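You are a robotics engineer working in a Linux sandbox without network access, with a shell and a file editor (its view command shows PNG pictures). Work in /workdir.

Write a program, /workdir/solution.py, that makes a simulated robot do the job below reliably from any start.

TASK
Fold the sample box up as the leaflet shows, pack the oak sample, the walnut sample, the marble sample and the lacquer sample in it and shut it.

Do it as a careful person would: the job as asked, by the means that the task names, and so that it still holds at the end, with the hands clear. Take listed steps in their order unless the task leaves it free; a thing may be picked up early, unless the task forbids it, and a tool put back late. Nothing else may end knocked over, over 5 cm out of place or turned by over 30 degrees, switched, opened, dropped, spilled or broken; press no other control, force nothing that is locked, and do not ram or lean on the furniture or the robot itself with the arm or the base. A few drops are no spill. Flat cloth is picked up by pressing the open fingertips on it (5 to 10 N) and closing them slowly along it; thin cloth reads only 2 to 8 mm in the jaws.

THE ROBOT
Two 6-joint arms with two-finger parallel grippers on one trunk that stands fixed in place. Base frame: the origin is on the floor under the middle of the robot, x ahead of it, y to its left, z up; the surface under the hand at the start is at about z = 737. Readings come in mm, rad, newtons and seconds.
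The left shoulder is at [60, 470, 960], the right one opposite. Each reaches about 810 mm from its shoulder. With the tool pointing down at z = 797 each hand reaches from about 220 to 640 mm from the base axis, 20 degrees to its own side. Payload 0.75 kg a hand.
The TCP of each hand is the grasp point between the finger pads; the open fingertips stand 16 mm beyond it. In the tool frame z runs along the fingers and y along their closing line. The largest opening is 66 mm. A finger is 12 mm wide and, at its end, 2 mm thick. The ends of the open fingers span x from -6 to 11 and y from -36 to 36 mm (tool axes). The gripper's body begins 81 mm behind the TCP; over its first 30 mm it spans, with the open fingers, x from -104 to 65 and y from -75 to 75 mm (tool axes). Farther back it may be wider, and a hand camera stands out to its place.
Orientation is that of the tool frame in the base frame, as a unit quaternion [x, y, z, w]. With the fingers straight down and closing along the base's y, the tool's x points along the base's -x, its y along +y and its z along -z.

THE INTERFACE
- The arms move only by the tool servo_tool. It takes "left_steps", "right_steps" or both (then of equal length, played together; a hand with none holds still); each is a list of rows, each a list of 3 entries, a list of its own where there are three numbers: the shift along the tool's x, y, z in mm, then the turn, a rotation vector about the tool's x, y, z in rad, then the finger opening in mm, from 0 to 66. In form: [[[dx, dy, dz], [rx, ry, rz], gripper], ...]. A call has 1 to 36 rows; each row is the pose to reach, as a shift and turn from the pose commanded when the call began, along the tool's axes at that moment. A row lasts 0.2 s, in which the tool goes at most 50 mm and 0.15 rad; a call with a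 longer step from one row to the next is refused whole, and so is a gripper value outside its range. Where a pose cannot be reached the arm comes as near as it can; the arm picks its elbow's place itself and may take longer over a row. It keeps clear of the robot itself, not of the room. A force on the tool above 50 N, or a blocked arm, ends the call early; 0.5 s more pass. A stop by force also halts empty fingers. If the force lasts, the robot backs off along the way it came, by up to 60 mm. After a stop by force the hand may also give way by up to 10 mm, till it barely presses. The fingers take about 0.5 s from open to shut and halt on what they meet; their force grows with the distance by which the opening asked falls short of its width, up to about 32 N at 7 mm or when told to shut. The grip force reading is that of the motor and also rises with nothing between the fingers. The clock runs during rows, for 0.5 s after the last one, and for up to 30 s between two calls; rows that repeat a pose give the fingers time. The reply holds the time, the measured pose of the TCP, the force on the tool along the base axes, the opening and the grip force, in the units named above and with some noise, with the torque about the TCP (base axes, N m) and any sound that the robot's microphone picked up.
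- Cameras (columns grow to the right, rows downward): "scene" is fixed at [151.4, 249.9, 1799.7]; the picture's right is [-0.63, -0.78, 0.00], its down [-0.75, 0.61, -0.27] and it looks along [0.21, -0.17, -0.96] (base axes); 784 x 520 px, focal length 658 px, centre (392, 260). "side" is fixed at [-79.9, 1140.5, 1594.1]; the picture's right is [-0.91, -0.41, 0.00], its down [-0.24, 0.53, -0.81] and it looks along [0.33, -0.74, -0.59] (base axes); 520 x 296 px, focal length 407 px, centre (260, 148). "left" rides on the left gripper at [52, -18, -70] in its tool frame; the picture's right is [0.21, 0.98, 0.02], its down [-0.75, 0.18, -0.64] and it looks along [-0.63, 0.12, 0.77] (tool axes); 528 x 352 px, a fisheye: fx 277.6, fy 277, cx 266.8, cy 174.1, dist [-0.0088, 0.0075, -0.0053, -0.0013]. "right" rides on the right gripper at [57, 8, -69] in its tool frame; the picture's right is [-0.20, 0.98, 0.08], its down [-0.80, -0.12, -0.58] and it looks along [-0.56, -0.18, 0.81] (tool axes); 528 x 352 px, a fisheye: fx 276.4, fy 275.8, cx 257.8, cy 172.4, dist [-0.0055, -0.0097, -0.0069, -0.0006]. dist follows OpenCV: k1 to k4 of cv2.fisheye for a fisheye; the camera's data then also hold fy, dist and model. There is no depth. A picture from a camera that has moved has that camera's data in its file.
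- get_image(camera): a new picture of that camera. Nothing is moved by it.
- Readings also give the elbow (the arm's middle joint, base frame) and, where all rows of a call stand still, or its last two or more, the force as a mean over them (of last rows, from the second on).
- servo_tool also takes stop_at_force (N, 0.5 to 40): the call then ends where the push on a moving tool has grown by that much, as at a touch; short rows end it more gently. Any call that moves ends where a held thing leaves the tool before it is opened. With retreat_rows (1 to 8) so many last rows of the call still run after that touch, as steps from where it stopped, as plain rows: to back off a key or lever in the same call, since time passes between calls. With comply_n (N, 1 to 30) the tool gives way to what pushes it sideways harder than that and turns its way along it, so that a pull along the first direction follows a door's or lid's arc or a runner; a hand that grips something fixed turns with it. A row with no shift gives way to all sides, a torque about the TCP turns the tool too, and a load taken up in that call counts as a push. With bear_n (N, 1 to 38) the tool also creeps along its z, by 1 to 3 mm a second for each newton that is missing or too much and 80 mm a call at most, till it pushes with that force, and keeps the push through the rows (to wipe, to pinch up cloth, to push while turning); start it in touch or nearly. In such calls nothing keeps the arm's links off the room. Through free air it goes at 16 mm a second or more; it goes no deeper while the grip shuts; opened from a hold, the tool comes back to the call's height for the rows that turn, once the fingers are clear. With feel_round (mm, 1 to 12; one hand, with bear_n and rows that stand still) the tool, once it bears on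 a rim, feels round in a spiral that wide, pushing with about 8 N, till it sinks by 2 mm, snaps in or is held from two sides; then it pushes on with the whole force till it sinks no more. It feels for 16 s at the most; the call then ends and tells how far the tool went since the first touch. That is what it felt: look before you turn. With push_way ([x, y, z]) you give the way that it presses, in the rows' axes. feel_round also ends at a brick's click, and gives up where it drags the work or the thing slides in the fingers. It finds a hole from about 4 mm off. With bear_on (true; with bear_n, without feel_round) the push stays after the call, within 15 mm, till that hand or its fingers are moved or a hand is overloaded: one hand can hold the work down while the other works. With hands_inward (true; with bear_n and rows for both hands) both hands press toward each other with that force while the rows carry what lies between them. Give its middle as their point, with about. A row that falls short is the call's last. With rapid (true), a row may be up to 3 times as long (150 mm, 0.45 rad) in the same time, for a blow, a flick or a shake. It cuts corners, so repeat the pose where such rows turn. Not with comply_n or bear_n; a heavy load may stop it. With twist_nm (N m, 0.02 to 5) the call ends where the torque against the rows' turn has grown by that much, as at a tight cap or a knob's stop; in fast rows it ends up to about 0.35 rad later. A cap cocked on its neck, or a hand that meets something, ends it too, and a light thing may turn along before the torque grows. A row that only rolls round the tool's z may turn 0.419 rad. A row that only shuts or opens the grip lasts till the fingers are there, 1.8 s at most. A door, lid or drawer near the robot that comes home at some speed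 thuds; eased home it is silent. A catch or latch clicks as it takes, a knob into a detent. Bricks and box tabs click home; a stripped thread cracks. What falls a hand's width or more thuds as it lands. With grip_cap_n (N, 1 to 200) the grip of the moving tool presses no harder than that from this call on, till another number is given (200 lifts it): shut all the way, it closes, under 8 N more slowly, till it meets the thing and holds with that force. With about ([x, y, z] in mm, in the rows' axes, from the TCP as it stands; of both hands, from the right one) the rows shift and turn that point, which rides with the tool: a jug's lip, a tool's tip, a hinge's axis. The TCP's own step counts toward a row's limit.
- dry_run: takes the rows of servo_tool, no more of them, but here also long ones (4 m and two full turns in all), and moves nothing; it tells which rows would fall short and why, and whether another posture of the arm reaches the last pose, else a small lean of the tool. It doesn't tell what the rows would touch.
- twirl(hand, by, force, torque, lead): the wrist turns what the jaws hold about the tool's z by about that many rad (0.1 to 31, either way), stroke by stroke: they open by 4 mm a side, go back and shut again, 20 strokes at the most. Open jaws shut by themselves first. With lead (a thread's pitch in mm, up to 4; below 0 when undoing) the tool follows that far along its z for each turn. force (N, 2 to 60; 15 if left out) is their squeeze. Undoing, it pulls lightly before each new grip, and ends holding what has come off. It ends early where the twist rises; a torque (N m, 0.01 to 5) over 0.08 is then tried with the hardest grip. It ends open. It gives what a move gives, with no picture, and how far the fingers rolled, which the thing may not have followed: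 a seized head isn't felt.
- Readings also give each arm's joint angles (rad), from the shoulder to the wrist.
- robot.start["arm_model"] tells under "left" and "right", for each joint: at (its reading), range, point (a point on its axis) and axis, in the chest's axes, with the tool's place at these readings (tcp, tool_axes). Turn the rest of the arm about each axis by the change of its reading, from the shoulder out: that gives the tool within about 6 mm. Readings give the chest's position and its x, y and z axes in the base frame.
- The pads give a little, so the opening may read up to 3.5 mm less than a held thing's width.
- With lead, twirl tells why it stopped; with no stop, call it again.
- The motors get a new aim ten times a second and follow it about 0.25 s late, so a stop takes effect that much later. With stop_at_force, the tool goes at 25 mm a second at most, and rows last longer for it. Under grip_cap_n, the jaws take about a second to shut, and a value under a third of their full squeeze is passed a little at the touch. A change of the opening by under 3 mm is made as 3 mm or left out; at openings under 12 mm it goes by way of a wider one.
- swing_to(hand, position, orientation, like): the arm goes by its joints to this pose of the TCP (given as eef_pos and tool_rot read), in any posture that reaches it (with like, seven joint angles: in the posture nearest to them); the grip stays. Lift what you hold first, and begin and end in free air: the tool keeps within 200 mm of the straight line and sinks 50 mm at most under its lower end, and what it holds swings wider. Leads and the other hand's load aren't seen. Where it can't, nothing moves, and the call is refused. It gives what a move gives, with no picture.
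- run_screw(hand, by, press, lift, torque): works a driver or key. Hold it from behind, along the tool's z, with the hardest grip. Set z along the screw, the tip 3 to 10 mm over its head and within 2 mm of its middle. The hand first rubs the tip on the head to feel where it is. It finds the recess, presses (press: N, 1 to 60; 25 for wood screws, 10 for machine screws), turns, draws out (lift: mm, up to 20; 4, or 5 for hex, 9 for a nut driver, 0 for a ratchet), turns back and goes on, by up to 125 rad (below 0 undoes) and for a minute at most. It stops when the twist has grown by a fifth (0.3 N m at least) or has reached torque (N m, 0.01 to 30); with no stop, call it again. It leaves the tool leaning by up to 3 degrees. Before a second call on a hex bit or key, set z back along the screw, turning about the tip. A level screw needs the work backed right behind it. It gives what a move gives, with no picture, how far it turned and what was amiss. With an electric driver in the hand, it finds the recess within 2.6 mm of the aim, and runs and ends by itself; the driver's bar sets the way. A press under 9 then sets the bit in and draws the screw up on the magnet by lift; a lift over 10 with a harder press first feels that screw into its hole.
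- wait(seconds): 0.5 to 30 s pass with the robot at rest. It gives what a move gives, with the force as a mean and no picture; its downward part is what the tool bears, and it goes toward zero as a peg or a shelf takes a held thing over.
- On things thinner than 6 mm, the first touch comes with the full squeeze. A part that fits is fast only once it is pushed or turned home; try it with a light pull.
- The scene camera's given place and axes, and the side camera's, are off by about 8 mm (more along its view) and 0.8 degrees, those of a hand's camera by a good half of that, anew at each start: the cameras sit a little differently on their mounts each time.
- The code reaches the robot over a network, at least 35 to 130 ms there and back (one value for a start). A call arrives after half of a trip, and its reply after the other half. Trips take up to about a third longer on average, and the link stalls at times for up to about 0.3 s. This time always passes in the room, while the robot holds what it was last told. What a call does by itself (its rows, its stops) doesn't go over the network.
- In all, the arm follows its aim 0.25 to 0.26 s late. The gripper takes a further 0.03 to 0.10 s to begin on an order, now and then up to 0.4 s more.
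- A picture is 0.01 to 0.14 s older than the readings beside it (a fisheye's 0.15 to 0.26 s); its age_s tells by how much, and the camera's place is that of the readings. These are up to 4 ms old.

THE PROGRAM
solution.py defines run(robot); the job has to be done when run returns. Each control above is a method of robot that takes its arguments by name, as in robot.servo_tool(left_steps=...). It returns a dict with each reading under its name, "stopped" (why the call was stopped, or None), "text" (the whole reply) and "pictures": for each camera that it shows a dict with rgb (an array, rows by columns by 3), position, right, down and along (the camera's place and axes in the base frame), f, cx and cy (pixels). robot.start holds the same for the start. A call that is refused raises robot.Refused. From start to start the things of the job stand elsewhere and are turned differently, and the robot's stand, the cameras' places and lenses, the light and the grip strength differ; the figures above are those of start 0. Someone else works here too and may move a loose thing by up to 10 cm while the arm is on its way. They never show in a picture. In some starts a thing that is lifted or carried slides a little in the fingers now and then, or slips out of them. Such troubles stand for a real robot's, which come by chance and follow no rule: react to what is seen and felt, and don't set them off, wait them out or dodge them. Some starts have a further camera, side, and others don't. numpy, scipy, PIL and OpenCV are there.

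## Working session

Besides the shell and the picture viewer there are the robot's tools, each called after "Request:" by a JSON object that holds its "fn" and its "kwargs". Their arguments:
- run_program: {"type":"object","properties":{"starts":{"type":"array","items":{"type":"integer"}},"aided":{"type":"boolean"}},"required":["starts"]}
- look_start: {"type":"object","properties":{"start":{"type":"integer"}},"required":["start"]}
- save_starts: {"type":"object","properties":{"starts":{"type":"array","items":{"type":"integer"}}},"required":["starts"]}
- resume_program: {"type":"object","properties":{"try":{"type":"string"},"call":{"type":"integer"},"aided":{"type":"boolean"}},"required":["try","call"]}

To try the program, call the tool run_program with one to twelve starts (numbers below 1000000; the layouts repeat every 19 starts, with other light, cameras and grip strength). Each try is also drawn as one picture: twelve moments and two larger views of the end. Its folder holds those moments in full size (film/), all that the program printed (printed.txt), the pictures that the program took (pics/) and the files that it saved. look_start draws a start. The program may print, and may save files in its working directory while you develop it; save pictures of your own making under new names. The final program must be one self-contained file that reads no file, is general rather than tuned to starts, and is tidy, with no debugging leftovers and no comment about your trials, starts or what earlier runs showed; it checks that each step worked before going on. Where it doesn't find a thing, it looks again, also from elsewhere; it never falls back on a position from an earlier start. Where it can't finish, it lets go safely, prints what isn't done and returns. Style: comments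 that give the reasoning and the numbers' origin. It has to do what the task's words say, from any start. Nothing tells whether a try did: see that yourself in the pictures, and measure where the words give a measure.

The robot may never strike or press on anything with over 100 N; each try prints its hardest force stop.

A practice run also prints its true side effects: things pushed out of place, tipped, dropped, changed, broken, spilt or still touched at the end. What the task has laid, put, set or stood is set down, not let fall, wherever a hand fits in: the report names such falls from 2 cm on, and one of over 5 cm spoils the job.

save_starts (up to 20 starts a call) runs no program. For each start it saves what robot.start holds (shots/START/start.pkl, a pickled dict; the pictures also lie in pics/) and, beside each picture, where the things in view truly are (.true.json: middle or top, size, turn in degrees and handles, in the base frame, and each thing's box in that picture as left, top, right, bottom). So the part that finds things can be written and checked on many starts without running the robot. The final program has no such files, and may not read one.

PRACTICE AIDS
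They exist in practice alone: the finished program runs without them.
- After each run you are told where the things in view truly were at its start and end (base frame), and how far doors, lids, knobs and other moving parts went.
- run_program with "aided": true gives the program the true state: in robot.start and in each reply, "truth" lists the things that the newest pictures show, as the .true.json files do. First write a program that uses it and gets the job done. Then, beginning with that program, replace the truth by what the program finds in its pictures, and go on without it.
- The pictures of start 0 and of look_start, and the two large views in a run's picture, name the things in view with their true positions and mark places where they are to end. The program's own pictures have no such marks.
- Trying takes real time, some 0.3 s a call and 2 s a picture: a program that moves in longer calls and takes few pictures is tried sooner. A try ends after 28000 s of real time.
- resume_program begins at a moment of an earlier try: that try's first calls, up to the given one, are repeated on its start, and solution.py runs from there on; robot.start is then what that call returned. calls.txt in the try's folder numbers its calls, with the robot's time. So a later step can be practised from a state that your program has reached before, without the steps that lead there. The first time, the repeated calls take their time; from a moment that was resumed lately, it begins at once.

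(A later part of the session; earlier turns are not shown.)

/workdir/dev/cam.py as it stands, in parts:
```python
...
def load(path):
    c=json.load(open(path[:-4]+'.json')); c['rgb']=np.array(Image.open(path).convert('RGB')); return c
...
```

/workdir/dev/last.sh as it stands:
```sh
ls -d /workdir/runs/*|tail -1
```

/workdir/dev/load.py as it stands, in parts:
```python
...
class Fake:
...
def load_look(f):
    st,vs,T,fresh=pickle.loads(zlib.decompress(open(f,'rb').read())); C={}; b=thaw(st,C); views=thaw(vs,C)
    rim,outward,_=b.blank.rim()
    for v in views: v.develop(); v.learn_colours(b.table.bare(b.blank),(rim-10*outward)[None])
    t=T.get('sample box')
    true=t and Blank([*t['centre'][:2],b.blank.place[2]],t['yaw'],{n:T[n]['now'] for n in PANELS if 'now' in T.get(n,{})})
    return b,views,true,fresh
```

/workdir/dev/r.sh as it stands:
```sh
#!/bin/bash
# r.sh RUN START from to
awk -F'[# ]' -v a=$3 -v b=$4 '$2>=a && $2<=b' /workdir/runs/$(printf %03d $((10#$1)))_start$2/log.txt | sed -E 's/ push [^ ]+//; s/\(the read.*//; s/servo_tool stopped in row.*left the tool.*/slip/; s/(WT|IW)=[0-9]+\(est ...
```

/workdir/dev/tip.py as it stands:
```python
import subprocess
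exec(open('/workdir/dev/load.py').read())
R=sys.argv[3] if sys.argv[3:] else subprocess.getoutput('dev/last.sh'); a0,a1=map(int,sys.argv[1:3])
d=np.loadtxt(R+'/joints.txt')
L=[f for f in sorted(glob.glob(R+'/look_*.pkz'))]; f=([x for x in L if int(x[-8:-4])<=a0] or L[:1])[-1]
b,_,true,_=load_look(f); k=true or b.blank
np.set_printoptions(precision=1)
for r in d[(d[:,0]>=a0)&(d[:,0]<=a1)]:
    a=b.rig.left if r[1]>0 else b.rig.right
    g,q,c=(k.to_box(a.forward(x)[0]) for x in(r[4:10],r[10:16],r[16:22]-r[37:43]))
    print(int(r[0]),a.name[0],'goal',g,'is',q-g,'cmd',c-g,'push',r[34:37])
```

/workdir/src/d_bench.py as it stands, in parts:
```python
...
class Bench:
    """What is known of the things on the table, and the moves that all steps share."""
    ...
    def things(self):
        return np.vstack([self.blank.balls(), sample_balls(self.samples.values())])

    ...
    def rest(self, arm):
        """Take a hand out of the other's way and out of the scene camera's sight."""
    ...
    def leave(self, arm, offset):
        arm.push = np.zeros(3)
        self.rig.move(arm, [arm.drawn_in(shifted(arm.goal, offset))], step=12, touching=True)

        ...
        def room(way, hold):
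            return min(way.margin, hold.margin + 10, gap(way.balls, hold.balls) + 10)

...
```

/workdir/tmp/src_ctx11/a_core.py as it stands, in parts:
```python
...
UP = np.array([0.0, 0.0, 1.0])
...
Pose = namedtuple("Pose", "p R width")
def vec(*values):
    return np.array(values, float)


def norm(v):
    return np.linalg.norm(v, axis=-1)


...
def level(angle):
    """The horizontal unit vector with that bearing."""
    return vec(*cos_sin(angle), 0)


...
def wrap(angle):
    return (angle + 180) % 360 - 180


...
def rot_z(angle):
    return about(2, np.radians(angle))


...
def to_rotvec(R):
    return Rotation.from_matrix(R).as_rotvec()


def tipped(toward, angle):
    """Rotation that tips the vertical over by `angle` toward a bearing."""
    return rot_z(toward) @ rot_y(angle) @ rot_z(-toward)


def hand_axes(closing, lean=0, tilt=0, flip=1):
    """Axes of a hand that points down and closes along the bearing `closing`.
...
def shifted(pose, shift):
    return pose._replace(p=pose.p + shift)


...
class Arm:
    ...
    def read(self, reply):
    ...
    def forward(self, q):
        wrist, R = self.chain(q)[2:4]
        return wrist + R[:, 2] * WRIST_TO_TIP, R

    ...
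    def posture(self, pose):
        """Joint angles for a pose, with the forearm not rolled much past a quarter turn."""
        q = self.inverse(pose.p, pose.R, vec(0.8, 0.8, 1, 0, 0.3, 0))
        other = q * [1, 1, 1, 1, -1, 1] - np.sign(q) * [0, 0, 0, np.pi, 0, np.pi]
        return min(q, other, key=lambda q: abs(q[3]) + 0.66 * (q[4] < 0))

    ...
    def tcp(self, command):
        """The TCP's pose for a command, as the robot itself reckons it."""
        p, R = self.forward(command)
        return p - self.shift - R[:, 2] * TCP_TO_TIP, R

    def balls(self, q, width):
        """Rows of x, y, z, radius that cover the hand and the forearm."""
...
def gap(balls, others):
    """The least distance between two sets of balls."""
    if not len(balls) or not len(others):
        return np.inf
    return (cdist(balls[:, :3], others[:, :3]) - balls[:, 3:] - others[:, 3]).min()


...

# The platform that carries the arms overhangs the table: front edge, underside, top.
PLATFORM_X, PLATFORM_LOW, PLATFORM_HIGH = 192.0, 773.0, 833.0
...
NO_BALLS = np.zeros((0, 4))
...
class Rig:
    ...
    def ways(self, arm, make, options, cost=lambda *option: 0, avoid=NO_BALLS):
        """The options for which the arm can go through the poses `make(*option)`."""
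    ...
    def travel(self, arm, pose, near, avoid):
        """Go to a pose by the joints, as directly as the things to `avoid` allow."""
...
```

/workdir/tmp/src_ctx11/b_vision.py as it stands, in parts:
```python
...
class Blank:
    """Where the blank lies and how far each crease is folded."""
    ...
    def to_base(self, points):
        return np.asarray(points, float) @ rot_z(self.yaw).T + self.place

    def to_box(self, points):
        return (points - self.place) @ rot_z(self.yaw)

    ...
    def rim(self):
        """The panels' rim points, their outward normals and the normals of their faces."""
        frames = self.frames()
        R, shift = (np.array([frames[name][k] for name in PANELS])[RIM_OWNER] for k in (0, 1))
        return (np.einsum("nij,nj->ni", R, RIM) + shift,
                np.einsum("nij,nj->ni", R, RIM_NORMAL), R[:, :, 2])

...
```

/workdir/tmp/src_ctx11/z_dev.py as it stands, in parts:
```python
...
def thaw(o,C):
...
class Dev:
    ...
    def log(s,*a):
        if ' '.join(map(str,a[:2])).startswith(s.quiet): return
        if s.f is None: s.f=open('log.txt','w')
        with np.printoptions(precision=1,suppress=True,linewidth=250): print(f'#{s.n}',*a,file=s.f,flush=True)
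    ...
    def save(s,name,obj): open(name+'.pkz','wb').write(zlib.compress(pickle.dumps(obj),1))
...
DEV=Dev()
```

```bash
cd /workdir && ls shots 2>/dev/null | head -3; cat > tmp/a.py <<'EOF'
exec(open('/workdir/dev/load.py').read())
seen=set()
for f in sorted(glob.glob('runs/*/state_1.pkz'))[::-1]:
    L=int(f.split('start')[1].split('/')[0])
    if L in seen or f<'runs/07': continue
    seen.add(L); st,_,_,T=pickle.loads(zlib.decompress(open(f,'rb').read())); b=thaw(st,{}); t=T.get('leaflet')
    if len(seen)==1: print(t)
    if not t: continue
    O=b.rig.obstacles; k=Blank((*t['centre'][:2],b.table.z),t['yaw']); P=k.to_box(O[:,:3])
    print(L,t['centre'],t['yaw'],'x',P[:,0].min().round(),P[:,0].max().round(),'y',P[:,1].min().round(),P[:,1].max().round(),'blank',k.to_box(b.blank.place)[:2].round(),round(wrap(b.blank.yaw-k.yaw)))
EOF
python3 tmp/a.py
```

```text
0
1
10
{'name': 'leaflet', 'centre': [492.0, 554.0, 877.0], 'size': [420.0, 193.0, 265.0], 'yaw': -49.0, 'tilt': 0, 'foot_top_z': [745.0, 1010.0], 'n': 46}
5 [492.0, 554.0, 877.0] -49.0 x -240.0 207.0 y -95.0 108.0 blank [ 104. -342.] 98
8 [707.0, 354.0, 863.0] -109.0 x -231.0 255.0 y -95.0 144.0 blank [ 229. -274.] 117
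12 [486.0, 574.0, 870.0] -42.0 x -223.0 219.0 y -96.0 57.0 blank [  68. -388.] 84
10 [585.0, 408.0, 869.0] -50.0 x -276.0 208.0 y -99.0 107.0 blank [  47. -389.] 74
9 [781.0, 209.0, 870.0] -83.0 x -219.0 210.0 y -97.0 119.0 blank [ -56. -365.] 70
6 [648.0, 406.0, 871.0] -76.0 x -219.0 217.0 y -92.0 132.0 blank [  26. -313.] 93
3 [707.0, 362.0, 866.0] -92.0 x -280.0 205.0 y -95.0 159.0 blank [ 189. -281.] 96
1 [707.0, 306.0, 869.0] -81.0 x -246.0 221.0 y -98.0 155.0 blank [ 120. -358.] 70
0 [784.0, 226.0, 870.0] -84.0 x -227.0 235.0 y -89.0 120.0 blank [ -32. -289.] 96
```

```bash
cd /workdir && cat > tmp/a.py <<'EOF'
exec(open('/workdir/dev/load.py').read())
np.set_printoptions(precision=0,suppress=True)
for R,look,n in (('runs/102_start8','0222',225),('runs/102_start10',None,370)):
    d=np.loadtxt(R+'/joints.txt'); f=[x for x in sorted(glob.glob(R+'/look_*')) if int(x[-8:-4])<=n][-1]
    b,views,true,_=load_look(f); T=pickle.loads(zlib.decompress(open(f,'rb').read()))[2]; t=T['leaflet']
    k=Blank((*t['centre'][:2],t['foot_top_z'][0]),t['yaw'])
    a=b.rig.left; r=d[d[:,0]<=n][-1]; q=r[10:16]; B=a.balls(q,66); P=k.to_box(B[:,:3])
    dist=((P[:,2]-1.373*(P[:,1]+96.5))/np.hypot(1,1.373))
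    for i in np.argsort(dist-B[:,3])[:3]: print(i,P[i],B[i,3],(dist-B[:,3])[i].round())
    p,Rt=a.forward(q); print('tip',k.to_box(p),'axes',(rot_z(-k.yaw)@Rt*100).T, 'stand corner in box',b.blank.to_box(k.to_base((210,-96,0))), 'rim dist', k.to_box(b.blank.rim()[0])[:,1].max())
EOF
python3 tmp/a.py; dev/r.sh 102 10 362 385 | head -14
```

```text
0 [253. -76.  12.] 6.0 -16.0
2 [248. -73.  26.] 12.0 -15.0
4 [240. -69.  50.] 19.0 -12.0
tip [ 271. -106.   11.] axes [[-84. -52. -17.]
 [-51.  86. -11.]
 [ 20.  -1. -98.]] stand corner in box [154. 101.   2.] rim dist 1.8489457749073503
4 [ 215. -194.   60.] 19.0 95.0
2 [ 214. -203.   36.] 12.0 95.0
0 [ 214. -208.   22.] 6.0 97.0
tip [ 196. -238.   21.] axes [[-84.  51. -19.]
 [ 54.  84. -11.]
 [ 10. -19. -98.]] stand corner in box [244. 116.   0.] rim dist -110.43575372752032
#363 look 0.96 [421. 39.] 8 err -3,0,0,0 LS=80
#363 ===== 3 fold the right side t=681
#365 plan lift the right side left (60, 10, 1) 1 1
#371 !! servo_tool stopped in row 5 (left hand): the force on the tool passed its limit at 63 N 
#371 SETBACK the left arm was stopped: stopped in row 5 (left hand): the force on the tool passed its limit at 63 N 
#379 look 0.97 [421. 39.] 8 err -3,0,0,0 
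#379 plan lift the right side left (60, 10, 1) 1 1
```

```bash
cd /workdir && python3 dev/tip.py 366 371 runs/102_start10 | cut -c1-110; python3 dev/tip.py 381 386 runs/102_start10 | cut -c1-110; cat > tmp/a.py <<'EOF'
exec(open('/workdir/dev/load.py').read())
np.set_printoptions(precision=2,suppress=True)
R='runs/102_start10'; d=np.loadtxt(R+'/joints.txt'); b,views,true,_=load_look(R+'/look_0363.pkz')
print({n:b.blank.to_box(s.p).round() for n,s in b.samples.items()})
a=b.rig.left; q=d[d[:,0]<=370][-1][10:16]; B=a.balls(q,66); print(q,b.rig.room(B),gap(B,b.rig.obstacles),gap(B,b.things()))
EOF
python3 tmp/a.py; sed -n '369,373p' runs/102_start10/calls.txt | cut -c1-200
```

```text
366 l goal [107.4  56.4  75.1] is [ 1.6  0.9 -1.7] cmd [ -2.    4.1 -14. ] push [0. 0. 0.]
367 l goal [110.3  53.9  15.1] is [ 1.3 -3.2  6.8] cmd [-2.6 -0.8 -8.4] push [0. 0. 0.]
368 l goal [110.3  53.9  15.1] is [ 2.3 -3.7  6.4] cmd [ -4.5   6.3 -16.5] push [0. 0. 0.]
369 l goal [110.3  53.9  15.1] is [ 2.5 -3.6  6. ] cmd [ -5.5   9.1 -20.3] push [0. 0. 0.]
370 l goal [110.3  53.9  15.1] is [ 2.2 -3.3  6.1] cmd [ -8.2  12.3 -23.7] push [0. 0. 0.]
381 l goal [110.3  54.   15.1] is [-1.9  1.7 -1.2] cmd [ -2.2   3.1 -13.2] push [0. 0. 0.]
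382 l goal [110.3  54.   15.1] is [-0.1  0.8 -1.6] cmd [ -0.3   2.9 -12.7] push [0. 0. 0.]
383 l goal [110.3  54.   15.1] is [ 0.9  0.7 -1.1] cmd [ 4.1 -0.8 11.2] push [0. 0. 0.]
384 l goal [110.3  54.   15.1] is [ 0.3  0.4 -1.3] cmd [ 3.4 -1.5 12. ] push [0. 0. 0.]
385 l goal [110.3  54.    5.1] is [-0.7  3.  -0.7] cmd [-13.8  16.9 -42.6] push [ -0.  -0. -21.]
386 l goal [110.4  54.    4.7] is [-1.9  2.9 -0.7] cmd [ -9.3   8.5 -16.6] push [ -0.  -0. -21.]
{'oak': array([ 178., -220.,   -0.]), 'walnut': array([189.,  58.,  -0.]), 'marble': array([  92., -282.,   -0.]), 'lacquer': array([ 178., -314.,   -0.])}
[ 0.58  1.09  0.75  0.23  1.28 -0.91] 44.65589101889174 44.65589101889174 1.7659397039033458
369 694.5 s servo_tool
370 695.3 s servo_tool
371 697.0 s servo_tool
372 698.4 s servo_tool
373 700.3 s servo_tool
```

```bash
cd /workdir && cat > tmp/a.py <<'EOF'
exec(open('/workdir/dev/load.py').read())
np.set_printoptions(precision=0,suppress=True)
out=[]
for R in sorted(glob.glob('runs/102_*')+glob.glob('runs/094_*')+glob.glob('runs/088_*')):
    if not glob.glob(R+'/look_*'): continue
    d=np.loadtxt(R+'/joints.txt'); b=load_look(sorted(glob.glob(R+'/look_*'))[-1])[0]; A={1:b.rig.left,-1:b.rig.right}; Q={}
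    bad=[int(l[1:].split()[0]) for l in open(R+'/log.txt') if 'meet the other' in l]; rows=[]
    off={k:a.offset.copy() for k,a in A.items()}; sh={k:a.shift.copy() for k,a in A.items()}
    for r in d:
        Q[int(r[1])]=(r[4:10],r[16:22]-off[int(r[1])])
        if len(Q)<2: continue
        B=[A[k].balls(Q[k][0],66) for k in (1,-1)]; g=gap(B[0][6:],B[1][6:])
        if g>45: continue
        C=[A[k].balls(Q[k][1],66)[6:]-np.r_[sh[k],0] for k in (1,-1)]; D=cdist(C[0][:,:3],C[1][:,:3])-C[0][:,3:]-C[1][:,3]
        rows.append((round(D.min()),round(g),int(r[0]),tuple(int(x)+6 for x in np.unravel_index(D.argmin(),D.shape))))
    best={}
    for x in sorted(rows): best.setdefault(x[2]//40,x)
    print(R[5:],list(best.values())[:4])
    for n in bad: print('   BAD',n,[x for x in rows if n-2<=x[2]<=n+1])
    if bad: print(np.degrees(off[1])*10,np.degrees(off[-1])*10)
EOF
python3 tmp/a.py; grep -n "def lock_front" -A52 src/e_fold.py
```

```text
088_start0 [(19, 15, 241, (15, 17)), (28, 22, 414, (17, 17)), (37, 26, 583, (14, 14)), (47, 28, 284, (17, 15))]
088_start1 [(33, 31, 345, (17, 15)), (39, 15, 241, (7, 14)), (43, 33, 234, (7, 15)), (53, 32, 458, (15, 6))]
088_start3 [(15, 18, 691, (15, 6)), (24, 24, 420, (17, 17)), (32, 14, 264, (7, 18)), (36, 27, 589, (14, 14))]
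094_start4 [(0, -4, 578, (6, 15)), (11, 3, 491, (17, 6)), (29, 41, 213, (6, 15)), (40, 33, 371, (17, 15))]
094_start5 []
094_start6 [(-11, -6, 565, (6, 15)), (12, 17, 768, (15, 6)), (24, 31, 467, (17, 15)), (38, 27, 659, (14, 14))]
094_start7 [(17, 12, 217, (7, 18)), (19, 31, 409, (17, 15)), (23, 15, 278, (7, 18)), (32, 26, 478, (15, 6))]
094_start8 [(50, 28, 221, (17, 15))]
094_start9 [(-3, -2, 508, (6, 15)), (14, 21, 690, (15, 6)), (29, 24, 593, (14, 14)), (31, 39, 601, (17, 14))]
102_start10 [(4, 10, 784, (17, 15)), (7, 2, 648, (6, 15)), (20, 15, 853, (15, 6)), (28, 38, 364, (6, 15))]
102_start12 []
102_start4 [(2, -1, 441, (6, 15)), (22, 22, 637, (15, 6)), (26, 22, 640, (15, 6)), (27, 18, 223, (7, 15))]
102_start5 []
102_start7 [(0, 3, 511, (6, 15)), (9, 18, 735, (15, 6)), (16, 19, 322, (7, 15)), (23, 32, 431, (17, 15))]
102_start8 [(-11, 2, 552, (6, 15)), (16, 13, 209, (6, 15)), (21, 31, 428, (17, 15)), (22, 26, 304, (7, 15))]
   BAD 213 [(28, 35, 211, (6, 15)), (61, 41, 212, (6, 15))]
   BAD 503 []
   BAD 560 [(-4, -4, 558, (11, 15))]
   BAD 561 []
[ 10.   5.  -7. -18.   1.   4.] [-18.   6.  -6.  47.  17. -17.]
293:def lock_front(bench, thumb):
294-    """Get the pinched inner wall's tabs down into their slots, which takes some 30 N.
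295-
296-    The left fingertips press on the wall's top, and rocking the right jaws drags it down.
297-    """
298-    blank, rig, arm = bench.blank, bench.rig, bench.rig.right
299-    pinched = arm.pose
300-    blank.place = blank.to_base((0, blank.to_box(pinched.p)[1] + 83.5, 0))  # the box has followed the jaws
301-    blank.angle.update({"front wall": 90, "wall top": 57, "inner wall": 123})
302-    thumb = thumb._replace(poses=thumb.make(*thumb.option))
303-    bench.reach(thumb, -45 * thumb.poses[0].R[:, 2])
304-    rig.move(thumb.arm, thumb.poses[1:2], step=3, touching=True)
305-    DEV.state(bench, f"thumb {thumb.option}", thumb.arm)  # DEV
306-    rig.bear_down(thumb.arm)
307-    DEV.state(bench, "thumb", thumb.arm)  # DEV
308-    arm.push = -10 * UP
309-    # Rocking back, the jaws slip and get a tighter hold.
310-    for back, forth in ((0, 14), (-4, 18), (-4, 18), (-4, 22), (-4, 18)):
311-        locked = rig.clicks > 1
312-        rig.move(arm, [rocked(blank, pinched, back), rocked(blank, pinched, forth)], turn=0.05, dwell=3)
313-        DEV.state(bench, f"rock {forth} L{thumb.arm.force:.0f}", arm)  # DEV
314-        rig.wait(SET_TIME)
315-        DEV.state(bench, "thumb", thumb.arm)  # DEV
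316-        if locked:  # the stroke after the click takes the tabs fully home
317-            break
318-    bench.leave(thumb.arm, -50 * thumb.arm.goal.R[:, 2])
319-    bench.rest(thumb.arm)
320-
321-
322-def lid_slope(blank):
323-    """The lid's angle with the table: 0 when flat, 180 when shut."""
324-    return blank.angle["back wall"] + blank.angle["lid"]
325-
326-
327-def lid_point(blank, along, panel="lid"):
328-    """The point of the box frame on the outside of lid or flap, `along` from its crease."""
329-    R, shift = blank.frames()[panel]
330-    return blank.to_box(R @ vec(0, PANELS[panel].crease + along, 0) + shift)
331-
332-
333-def look_at_lid(blank):
334-    return lid_point(blank, 110)[1:]
335-
336-
337-BOX_HOLDS = [*on_card(0, -25), WALL_TOP]
338-
339-
340-def raise_back_wall(bench):
341-    """Leaflet, step 6: lift the lid by its flap; the back wall's crease, being farthest, yields.
342-
343-    The right hand holds the front wall. It first tips the box by that, which lifts the
344-    flap far enough off the table for the left jaws to get round it.
345-    """
```

```bash
cd /workdir && cat dev/mk.py; cat > tmp/dry.py <<'EOF'
def run(robot):
    print(robot.start['text'][:900])
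    b=Bench(robot); rig=b.rig; rng=np.random.default_rng(1); out=[]; L,Rr=rig.arms
    b.leave(L,UP*120); b.rest(L); b.leave(Rr,UP*60)
    def dry(arm,poses):
        p0,R0=arm.tcp(arm.command)
        rows=[[(R0.T@(p.p-p.R[:,2]*16-p0)).tolist(),to_rotvec(R0.T@p.R).tolist(),p.width] for p in poses]
        try: return robot.dry_run(**{arm.name+'_steps':rows})['text']
        except robot.Refused as e: return 'REFUSED '+str(e)
    for k,(cl,lean,w) in enumerate(((0,-28,66),(180,0,66),(90,0,8),(-90,0,8))):
        pose=Pose(vec(400,40,830),hand_axes(cl,lean),w); rig.travel(Rr,pose,Rr.posture(pose),NO_BALLS)
        B=Rr.balls(Rr.q,w); n=0
        while n<110:
            R=tipped(rng.uniform(0,360),rng.uniform(0,45))@hand_axes(rng.uniform(0,360))
            i=rng.integers(4,20); j=rng.integers(4,18); wl=float(rng.choice([0,66]))
            d=level(rng.uniform(10,170))+UP*rng.uniform(-.3,.6); d/=norm(d)
            q=L.posture(Pose(vec(400,150,830),R,wl)); own=L.balls(q,wl)[j,:3]-L.forward(q)[0]
            E=Pose(B[i,:3]-own,R,wl); S=shifted(E,d*200); H=Pose(vec(380,330,900),R,wl)
            if not rig.ways(L,lambda:[H,S,shifted(E,d*40)],[()]) or gap(L.balls(L.posture(S),wl),B)<50: continue
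            t=dry(L,[H,S,E]); out.append((Rr.command.copy(),Rr.reading.copy(),w,tuple(S),tuple(E),t)); n+=1
            if len(out)<4: print(t)
    b.rest(Rr); P=[]
    while len(P)<120:
        R=tipped(rng.uniform(0,360),rng.uniform(0,45))@hand_axes(rng.uniform(0,360)); y=rng.uniform(30,280); z=rng.uniform(740,790)
        S=Pose(vec(400,y,z),R,66.); E=Pose(vec(170,y,z),R,66.)
        if rig.ways(L,lambda:[Pose(vec(380,330,900),R,66.),S],[()]): P.append((tuple(S),tuple(E),dry(L,[Pose(vec(380,330,900),R,66.),S,E])))
    DEV.save('dry',(out,P,L.shoulder))
EOF
python3 dev/mk.py tmp/dry.py
```

```text
"""mk.py [final] [extra.py|code|state_N.pkz] : build solution.py from src/*.py"""
import sys,glob,re,base64,pickle,zlib
final='final' in sys.argv
src=''.join(open(f).read() for f in sorted(glob.glob('/workdir/src/[a-y]_*.py')))
if final: src=''.join(l for l in src.splitlines(True) if not l.rstrip().endswith('# DEV'))
else:
    src+=open('/workdir/src/z_dev.py').read()
    for a in sys.argv[1:]:
        if a.endswith('.pkz'): d=open(a,'rb').read(); src+=f'\nDEV.STATE={base64.b64encode(d)!r}\n'; print('resume at call',pickle.loads(zlib.decompress(d))[2])
        else: src+='\n'+(open(a).read() if a.endswith('.py') else a)+'\n'
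open('/workdir/solution.py','w').write(src); compile(src,'solution.py','exec'); print(len(src.splitlines()),'lines')
2485 lines
```

Request:
{"fn": "resume_program", "kwargs": {"try": "102_start8", "call": 213, "aided": true}}

```text
start 8: the program crashed; ended at 462 s after 116 calls; force stops 0; side effects: none; picture: runs/104_start8/film.png
truly, at the start (base frame, mm): sample box middle [374.0, 224.0, 732.0], turned 8.0 degrees; oak sample middle [386.0, -147.0, 739.0], turned 111.0 degrees; sample box inside top [374.0, 226.0, 733.0], turned 8.0 degrees; walnut sample middle [297.0, -45.0, 739.0], turned -160.0 degrees; marble sample middle [510.0, -135.0, 739.0], turned -128.0 degrees; lacquer sample middle [313.0, -211.0, 739.0], turned 168.0 degrees; sample box left front ear middle [275.0, 97.0, 732.0], turned to -0.0 degrees (shut 90.0, open 0.0); sample box front wall middle [389.0, 114.0, 732.0], turned to -0.0 degrees (shut 90.0, open 0.0); sample box wall top middle [393.0, 87.0, 732.0], turned to -0.0 degrees (shut 90.0, open 0.0); sample box left side middle [259.0, 208.0, 732.0], turned to 0.0 degrees (shut 90.0, open 0.0); sample box inner wall middle [397.0, 61.0, 732.0], turned to 0.0 degrees (shut 90.0, open 0.0); sample box right front ear middle [504.0, 129.0, 732.0], turned to -0.0 degrees (shut 90.0, open 0.0); sample box right side middle [489.0, 240.0, 732.0], turned to 0.0 degrees (shut 90.0, open 0.0); sample box left back ear middle [245.0, 317.0, 732.0], turned to 0.0 degrees (shut 90.0, open 0.0); sample box back wall middle [359.0, 334.0, 732.0], turned to -0.0 degrees (shut 90.0, open 0.0); sample box right back ear middle [473.0, 349.0, 732.0], turned to 0.0 degrees (shut 90.0, open 0.0)
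truly, at the end (base frame, mm): sample box middle [415.0, 56.0, 732.0], turned 11.0 degrees; oak sample middle [512.0, -270.0, 739.0], turned 113.0 degrees; sample box inside top [415.0, 57.0, 733.0], turned 11.0 degrees; walnut sample middle [482.0, -349.0, 739.0], turned -74.0 degrees; marble sample middle [596.0, -318.0, 739.0], turned -73.0 degrees; lacquer sample middle [261.0, -273.0, 739.0], turned 135.0 degrees; sample box left side middle [322.0, 38.0, 755.0], turned to 81.2 degrees (shut 90.0, open 0.0); sample box front wall middle [436.0, -53.0, 732.0], turned to 0.0 degrees (shut 90.0, open 0.0); sample box left front ear middle [342.0, -73.0, 755.0], turned to -0.9 degrees (shut 90.0, open 0.0); sample box wall top middle [441.0, -80.0, 732.0], turned to -0.0 degrees (shut 90.0, open 0.0); sample box right side middle [529.0, 77.0, 732.0], turned to 0.0 degrees (shut 90.0, open 0.0); sample box inner wall middle [446.0, -106.0, 732.0], turned to 0.1 degrees (shut 90.0, open 0.0); sample box back wall middle [395.0, 165.0, 732.0], turned to -0.0 degrees (shut 90.0, open 0.0); sample box left back ear middle [301.0, 146.0, 755.0], turned to -0.9 degrees (shut 90.0, open 0.0); sample box right front ear middle [550.0, -33.0, 732.0], turned to 0.0 degrees (shut 90.0, open 0.0); sample box right back ear middle [508.0, 186.0, 732.0], turned to 0.0 degrees (shut 90.0, open 0.0)
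truly, parts that move: sample box left front ear turns from 90 (shut) to 0 (open) degrees: -0 at the start, -4.6 to 0.7 on the way, -0.9 at the end; sample box front wall turns from 90 (shut) to 0 (open) degrees: -0 at the start, -0 to -0 on the way, 0 at the end; sample box wall top turns from 90 (shut) to 0 (open) degrees: -0 at the start, -0 to 0.1 on the way, -0 at the end; sample box left side turns from 90 (shut) to 0 (open) degrees: 0 at the start, 0 to 136.7 on the way, 81.2 at the end; sample box inner wall turns from 90 (shut) to 0 (open) degrees: 0 at the start, 0 to 0.1 on the way, 0.1 at the end; sample box right front ear turns from 90 (shut) to 0 (open) degrees: -0 at the start, -0 to -0 on the way, 0 at the end; sample box right side turns from 90 (shut) to 0 (open) degrees: 0 at the start, 0 to 0 on the way, 0 at the end; sample box left back ear turns from 90 (shut) to 0 (open) degrees: 0 at the start, -4.6 to 0 on the way, -0.9 at the end
t: 441.3
left_eef_pos: [355.5, 17.3, 877.8]
left_tool_rot: [0.851, 0.466, 0.236, -0.058]
left_force: [-7.2, 18.4, -0.6]
left_wrist_torque: [-0.19, 0.02, -0.05]
left_width: 66.0
left_grip_force: 0.0
left_joint angles: [1.157, 0.874, 0.0, 0.873, -0.463, 1.567, -0.941]
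left_elbow: [167.9, 223.9, 1107.1]
left hand out of reach, approached as far as the arm can: row 12 (row 12: the arm would meet the other arm; short by 13.0 mm and 0.105 rad)
right_eef_pos: [430.6, 21.7, 741.8]
right_tool_rot: [0.606, 0.766, 0.151, -0.152]
right_force: [-5.1, -7.1, 22.7]
right_wrist_torque: [-0.16, 0.37, 0.18]
right_width: 65.8
right_grip_force: 0.1
right_joint angles: [0.82, 1.051, 0.0, 0.983, 0.433, 0.866, 1.915]
right_elbow: [258.3, -258.0, 1057.0]
left joints allow a turn about the tool's z of: [0.0, -0.524]
chest position: [-0.3, -0.3, 959.9]
chest axes: [[1.0, 0.0, 0.0004], [0.0, 1.0, 0.0001], [-0.0004,
left hand would fall short: row 3 (row 3: the arm would meet the other arm; short by 25.0 mm and 0.0 rad; no clear posture reaches the last pose from here; it does with the tool turned by [0.035, -0.244, 0.07] rad about the base axes)
left hand would fall short: row 3 (row 3: the arm would meet the other arm; short by 84.0 mm and 0.0 rad; no clear posture reaches the last pose from here)
every row is in reach
Traceback (most recent call last):
  File "solution.py", line 2468, in run
    pose=Pose(vec(400,40,830),hand_axes(cl,lean),w); rig.travel(Rr,pose,Rr.posture(pose),NO_BALLS)
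                                                     ~~~~~~~~~~^^^^^^^^^^^^^^^^^^^^^^^^^^^^^^^^^^^
  File "solution.py", line 505, in travel
    self.move(arm, poses, step=40, turn=0.13, dwell=1)
    ~~~~~~~~~^^^^^^^^^^^^^^^^^^^^^^^^^^^^^^^^^^^^^^^^^
  File "solution.py", line 346, in move
    raise Setback(f"the {arm.name} arm does not reach {pose.p.round()}")
<run_path>.Setback: the right arm does not reach [394.  34. 827.]
```

```bash
cd /workdir && cut -c1-420 runs/104_start8/printed.txt | head -40; python3 dev/tip.py 211 215 runs/102_start8 | cut -c1-100
```

```text
t: 441.3
left_eef_pos: [355.5, 17.3, 877.8]
left_tool_rot: [0.851, 0.466, 0.236, -0.058]
left_force: [-7.2, 18.4, -0.6]
left_wrist_torque: [-0.19, 0.02, -0.05]
left_width: 66.0
left_grip_force: 0.0
left_joint angles: [1.157, 0.874, 0.0, 0.873, -0.463, 1.567, -0.941]
left_elbow: [167.9, 223.9, 1107.1]
left hand out of reach, approached as far as the arm can: row 12 (row 12: the arm would meet the other arm; short by 13.0 mm and 0.105 rad)
right_eef_pos: [430.6, 21.7, 741.8]
right_tool_rot: [0.606, 0.766, 0.151, -0.152]
right_force: [-5.1, -7.1, 22.7]
right_wrist_torque: [-0.16, 0.37, 0.18]
right_width: 65.8
right_grip_force: 0.1
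right_joint angles: [0.82, 1.051, 0.0, 0.983, 0.433, 0.866, 1.915]
right_elbow: [258.3, -258.0, 1057.0]
left joints allow a turn about the tool's z of: [0.0, -0.524]
chest position: [-0.3, -0.3, 959.9]
chest axes: [[1.0, 0.0, 0.0004], [0.0, 1.0, 0.0001], [-0.0004,
left hand would fall short: row 3 (row 3: the arm would meet the other arm; short by 25.0 mm and 0.0 rad; no clear posture reaches the last pose from here; it does with the tool turned by [0.035, -0.244, 0.07] rad about the base axes)
left hand would fall short: row 3 (row 3: the arm would meet the other arm; short by 84.0 mm and 0.0 rad; no clear posture reaches the last pose from here)
every row is in reach
Traceback (most recent call last):
  File "solution.py", line 2468, in run
    pose=Pose(vec(400,40,830),hand_axes(cl,lean),w); rig.travel(Rr,pose,Rr.posture(pose),NO_BALLS)
                                                     ~~~~~~~~~~^^^^^^^^^^^^^^^^^^^^^^^^^^^^^^^^^^^
  File "solution.py", line 505, in travel
    self.move(arm, poses, step=40, turn=0.13, dwell=1)
    ~~~~~~~~~^^^^^^^^^^^^^^^^^^^^^^^^^^^^^^^^^^^^^^^^^
  File "solution.py", line 346, in move
    raise Setback(f"the {arm.name} arm does not reach {pose.p.round()}")
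<run_path>.Setback: the right arm does not reach [394.  34. 827.]
211 l goal [-92.2  22.5  29.9] is [1.2 1.1 0.1] cmd [ 0.2 -1.5  8.4] push [0. 0. 0.]
212 l goal [-92.2  22.5  74.9] is [-0.3  1.2 -1. ] cmd [ 1.4 -4.5 12.1] push [0. 0. 0.]
215 l goal [-61.9 342.1 232.4] is [ 1.2 -0.9  0. ] cmd [-1.1  1.1  1.3] push [0. 0. 0.]
```

```bash
cd /workdir && sed -i 's/((0,-28,66),(180,0,66),(90,0,8),(-90,0,8))/((0,-28,66),(180,0,66),(90,0,8),(-20,-10,8))/; s/        pose=Pose(vec(400,40,830),hand_axes(cl,lean),w); rig.travel/        pose=Pose(vec(400,40,830),hand_axes(cl,lean),w)\n        if not rig.ways(Rr,lambda:[pose],[()]): continue\n        rig.travel/; s/    print(robot.start.*//; s/if len(out)<4: print(t)/pass/' tmp/dry.py && python3 dev/mk.py tmp/dry.py
```

```text
2487 lines
```

Request:
{"fn": "resume_program", "kwargs": {"try": "102_start8", "call": 213, "aided": true}}

```text
start 8: the program ran to its end; ended at 485 s after 348 calls; force stops 0; side effects: none; picture: runs/105_start8/film.png
truly, at the start (base frame, mm): sample box middle [374.0, 224.0, 732.0], turned 8.0 degrees; oak sample middle [386.0, -147.0, 739.0], turned 111.0 degrees; sample box inside top [374.0, 226.0, 733.0], turned 8.0 degrees; walnut sample middle [297.0, -45.0, 739.0], turned -160.0 degrees; marble sample middle [510.0, -135.0, 739.0], turned -128.0 degrees; lacquer sample middle [313.0, -211.0, 739.0], turned 168.0 degrees; sample box left front ear middle [275.0, 97.0, 732.0], turned to -0.0 degrees (shut 90.0, open 0.0); sample box front wall middle [389.0, 114.0, 732.0], turned to -0.0 degrees (shut 90.0, open 0.0); sample box wall top middle [393.0, 87.0, 732.0], turned to -0.0 degrees (shut 90.0, open 0.0); sample box left side middle [259.0, 208.0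, 732.0], turned to 0.0 degrees (shut 90.0, open 0.0); sample box inner wall middle [397.0, 61.0, 732.0], turned to 0.0 degrees (shut 90.0, open 0.0); sample box right front ear middle [504.0, 129.0, 732.0], turned to -0.0 degrees (shut 90.0, open 0.0); sample box right side middle [489.0, 240.0, 732.0], turned to 0.0 degrees (shut 90.0, open 0.0); sample box left back ear middle [245.0, 317.0, 732.0], turned to 0.0 degrees (shut 90.0, open 0.0); sample box back wall middle [359.0, 334.0, 732.0], turned to -0.0 degrees (shut 90.0, open 0.0); sample box right back ear middle [473.0, 349.0, 732.0], turned to 0.0 degrees (shut 90.0, open 0.0)
truly, at the end (base frame, mm): sample box middle [415.0, 56.0, 732.0], turned 11.0 degrees; oak sample middle [512.0, -270.0, 739.0], turned 113.0 degrees; sample box inside top [415.0, 58.0, 733.0], turned 11.0 degrees; walnut sample middle [482.0, -349.0, 739.0], turned -74.0 degrees; marble sample middle [596.0, -318.0, 739.0], turned -73.0 degrees; lacquer sample middle [261.0, -273.0, 739.0], turned 135.0 degrees; sample box lid flap middle [356.0, 368.0, 732.0], turned to -0.1 degrees (shut 90.0, open 0.0); sample box left lid wing middle [271.0, 252.0, 732.0], turned to 0.0 degrees (shut 90.0, open 0.0); sample box lid middle [375.0, 268.0, 732.0], turned to 0.0 degrees (shut 90.0, open 0.0); sample box right lid wing middle [478.0, 291.0, 732.0], turned to 0.0 degrees (shut 90.0, open 0.0); sample box left back ear middle [301.0, 146.0, 755.0], turned to -0.9 degrees (shut 90.0, open 0.0); sample box back wall middle [395.0, 165.0, 732.0], turned to -0.0 degrees (shut 90.0, open 0.0); sample box right back ear middle [508.0, 186.0, 732.0], turned to 0.0 degrees (shut 90.0, open 0.0); sample box left front ear middle [343.0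, -72.0, 755.0], turned to -0.9 degrees (shut 90.0, open 0.0); sample box inner wall middle [446.0, -106.0, 732.0], turned to 0.1 degrees (shut 90.0, open 0.0); sample box left side middle [322.0, 38.0, 755.0], turned to 81.2 degrees (shut 90.0, open 0.0)
truly, parts that move: sample box left front ear turns from 90 (shut) to 0 (open) degrees: -0 at the start, -0.9 to -0 on the way, -0.9 at the end; sample box front wall turns from 90 (shut) to 0 (open) degrees: -0 at the start, -0 to -0 on the way, 0 at the end; sample box wall top turns from 90 (shut) to 0 (open) degrees: -0 at the start, -0 to -0 on the way, -0 at the end; sample box left side turns from 90 (shut) to 0 (open) degrees: 0 at the start, 0 to 81.3 on the way, 81.2 at the end; sample box inner wall turns from 90 (shut) to 0 (open) degrees: 0 at the start, 0 to 0.1 on the way, 0.1 at the end; sample box right front ear turns from 90 (shut) to 0 (open) degrees: -0 at the start, -0 to -0 on the way, 0 at the end; sample box right side turns from 90 (shut) to 0 (open) degrees: 0 at the start, 0 to 0 on the way, 0 at the end; sample box left back ear turns from 90 (shut) to 0 (open) degrees: 0 at the start, -0.9 to 0 on the way, -0.9 at the end
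```

```bash
cd /workdir && tail -3 runs/105_start8/printed.txt | cut -c1-200; cat > tmp/a.py <<'EOF'
exec(open('/workdir/dev/load.py').read())
np.set_printoptions(precision=0,suppress=True,linewidth=200)
out,P,sh=pickle.loads(zlib.decompress(open('runs/105_start8/dry.pkz','rb').read()))
b=Bench(Fake(8)); L,R=b.rig.arms
import collections
print(collections.Counter(re.sub(r'[\d.]+ (mm|rad)','',t.split(';')[0]) for t in [o[-1] for o in out]+[p[-1] for p in P]))
S_=[]
for cmd,rd,w,S,E,t in out:
    m=re.match(r'.*short: row 3 \(row 3: the arm would meet the other arm; short by ([\d.]+) mm',t)
    if not m: continue
    S,E=Pose(*S),Pose(*E); p=shifted(E,(S.p-E.p)/200*float(m.group(1))); q=L.posture(p)
    A,B=L.balls(q,66),R.balls(cmd,w); D=cdist(A[:,:3],B[:,:3])-A[:,3:]-B[:,3]; S_.append((q,p.width,cmd,rd,w,D.min(),*np.unravel_index(D.argmin(),D.shape),gap(L.balls(q,p.width),B),gap(A,R.balls(rd,w))))
pickle.dump(S_,open('tmp/selfc.pkl','wb'))
G=np.array([s[5:] for s in S_]); print(len(G),[np.percentile(G[:,k],[0,10,50,90,97,100]) for k in (0,3,4)])
for i in range(24):
    m=(G[:,1]==i)|(G[:,2]==i)
    if m.any(): print(i,m.sum(),np.percentile(G[m,0],[0,50,90,100]))
H=[]
for S,E,t in P:
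    m=re.match(r'.*short: row 3 \(row 3: (.*?); short by ([\d.]+) mm',t)
    if not m or 'meet' not in t: continue
    p=shifted(Pose(*E),vec(float(m.group(2)),0,0)); A=L.balls(L.posture(p),66); x,_,z,r=A.T
    d=np.hypot(*np.maximum([x-PLATFORM_X,np.maximum(z-PLATFORM_HIGH,PLATFORM_LOW-z)],0))-r; H.append((d.min(),d.argmin()))
H=np.array(H)
for i in range(24):
    m=H[:,1]==i
    if m.any(): print('platform',i,m.sum(),np.percentile(H[m,0],[0,50,100]))
EOF
python3 tmp/a.py
```

```text
Counter({'left hand would fall short: row 3 (row 3: the arm would meet the other arm': 160, "left hand would fall short: row 3 (row 3: the arm would meet the robot's body": 109, 'every row is in reach': 30, 'left hand would fall short: row 1, 2, 3 (row 1: joint 6 at its end (1 is at the shoulder)': 28, "left hand would fall short: row 2, 3 (row 2: the arm would meet the robot's body": 5, 'left hand would fall short: row 3 (row 3: joint 6 at its end (1 is at the shoulder)': 3, 'left hand would fall short: row 3 (row 3: joint 5 at its end (1 is at the shoulder)': 2, 'left hand would fall short: row 3 (row 3: joint 2 at its end (1 is at the shoulder)': 2, 'left hand would fall short: row 3 (row 3: joint 2, 5 at its end (1 is at the shoulder)': 1})
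160 [array([-57., -42., -23.,  -2.,   5.,  15.]), array([-57., -42., -23.,  -2.,   8.,  33.]), array([-53., -43., -23.,  -0.,   8.,  20.])]
0 3 [-14.  -8.  -1.   1.]
1 5 [-21.  -7.  -4.  -4.]
2 3 [-32. -30. -17. -14.]
3 8 [-36. -22. -13.   2.]
4 10 [-43. -27.  -3.  15.]
5 9 [-34. -20.  -1.   3.]
6 8 [-45. -38. -23. -17.]
7 17 [-45. -33. -18. -15.]
8 43 [-48. -26.  -2.   2.]
9 11 [-46. -34. -23. -14.]
10 4 [-36. -32. -25. -22.]
11 17 [-43. -29. -15.  -2.]
12 30 [-57. -22.  -3.   8.]
13 16 [-34. -11.   2.   3.]
14 24 [-43. -17.  -2.   2.]
15 64 [-57. -25. -13.   3.]
16 15 [-48. -38. -17.  -0.]
17 21 [-31.  -8.   9.  15.]
18 7 [-23.  -3.  12.  15.]
19 1 [15. 15. 15. 15.]
21 1 [11. 11. 11. 11.]
platform 2 4 [-12. -12. -11.]
platform 3 7 [-12.  -9.  -7.]
platform 4 13 [-18. -13.  -3.]
platform 5 22 [-18. -12.  -4.]
platform 6 12 [-21. -12.  -6.]
platform 7 22 [-20. -11.  -5.]
platform 8 11 [-18. -15.  -3.]
platform 11 1 [-5. -5. -5.]
platform 15 13 [-25. -17.  -7.]
platform 17 4 [-21. -12. -10.]
```

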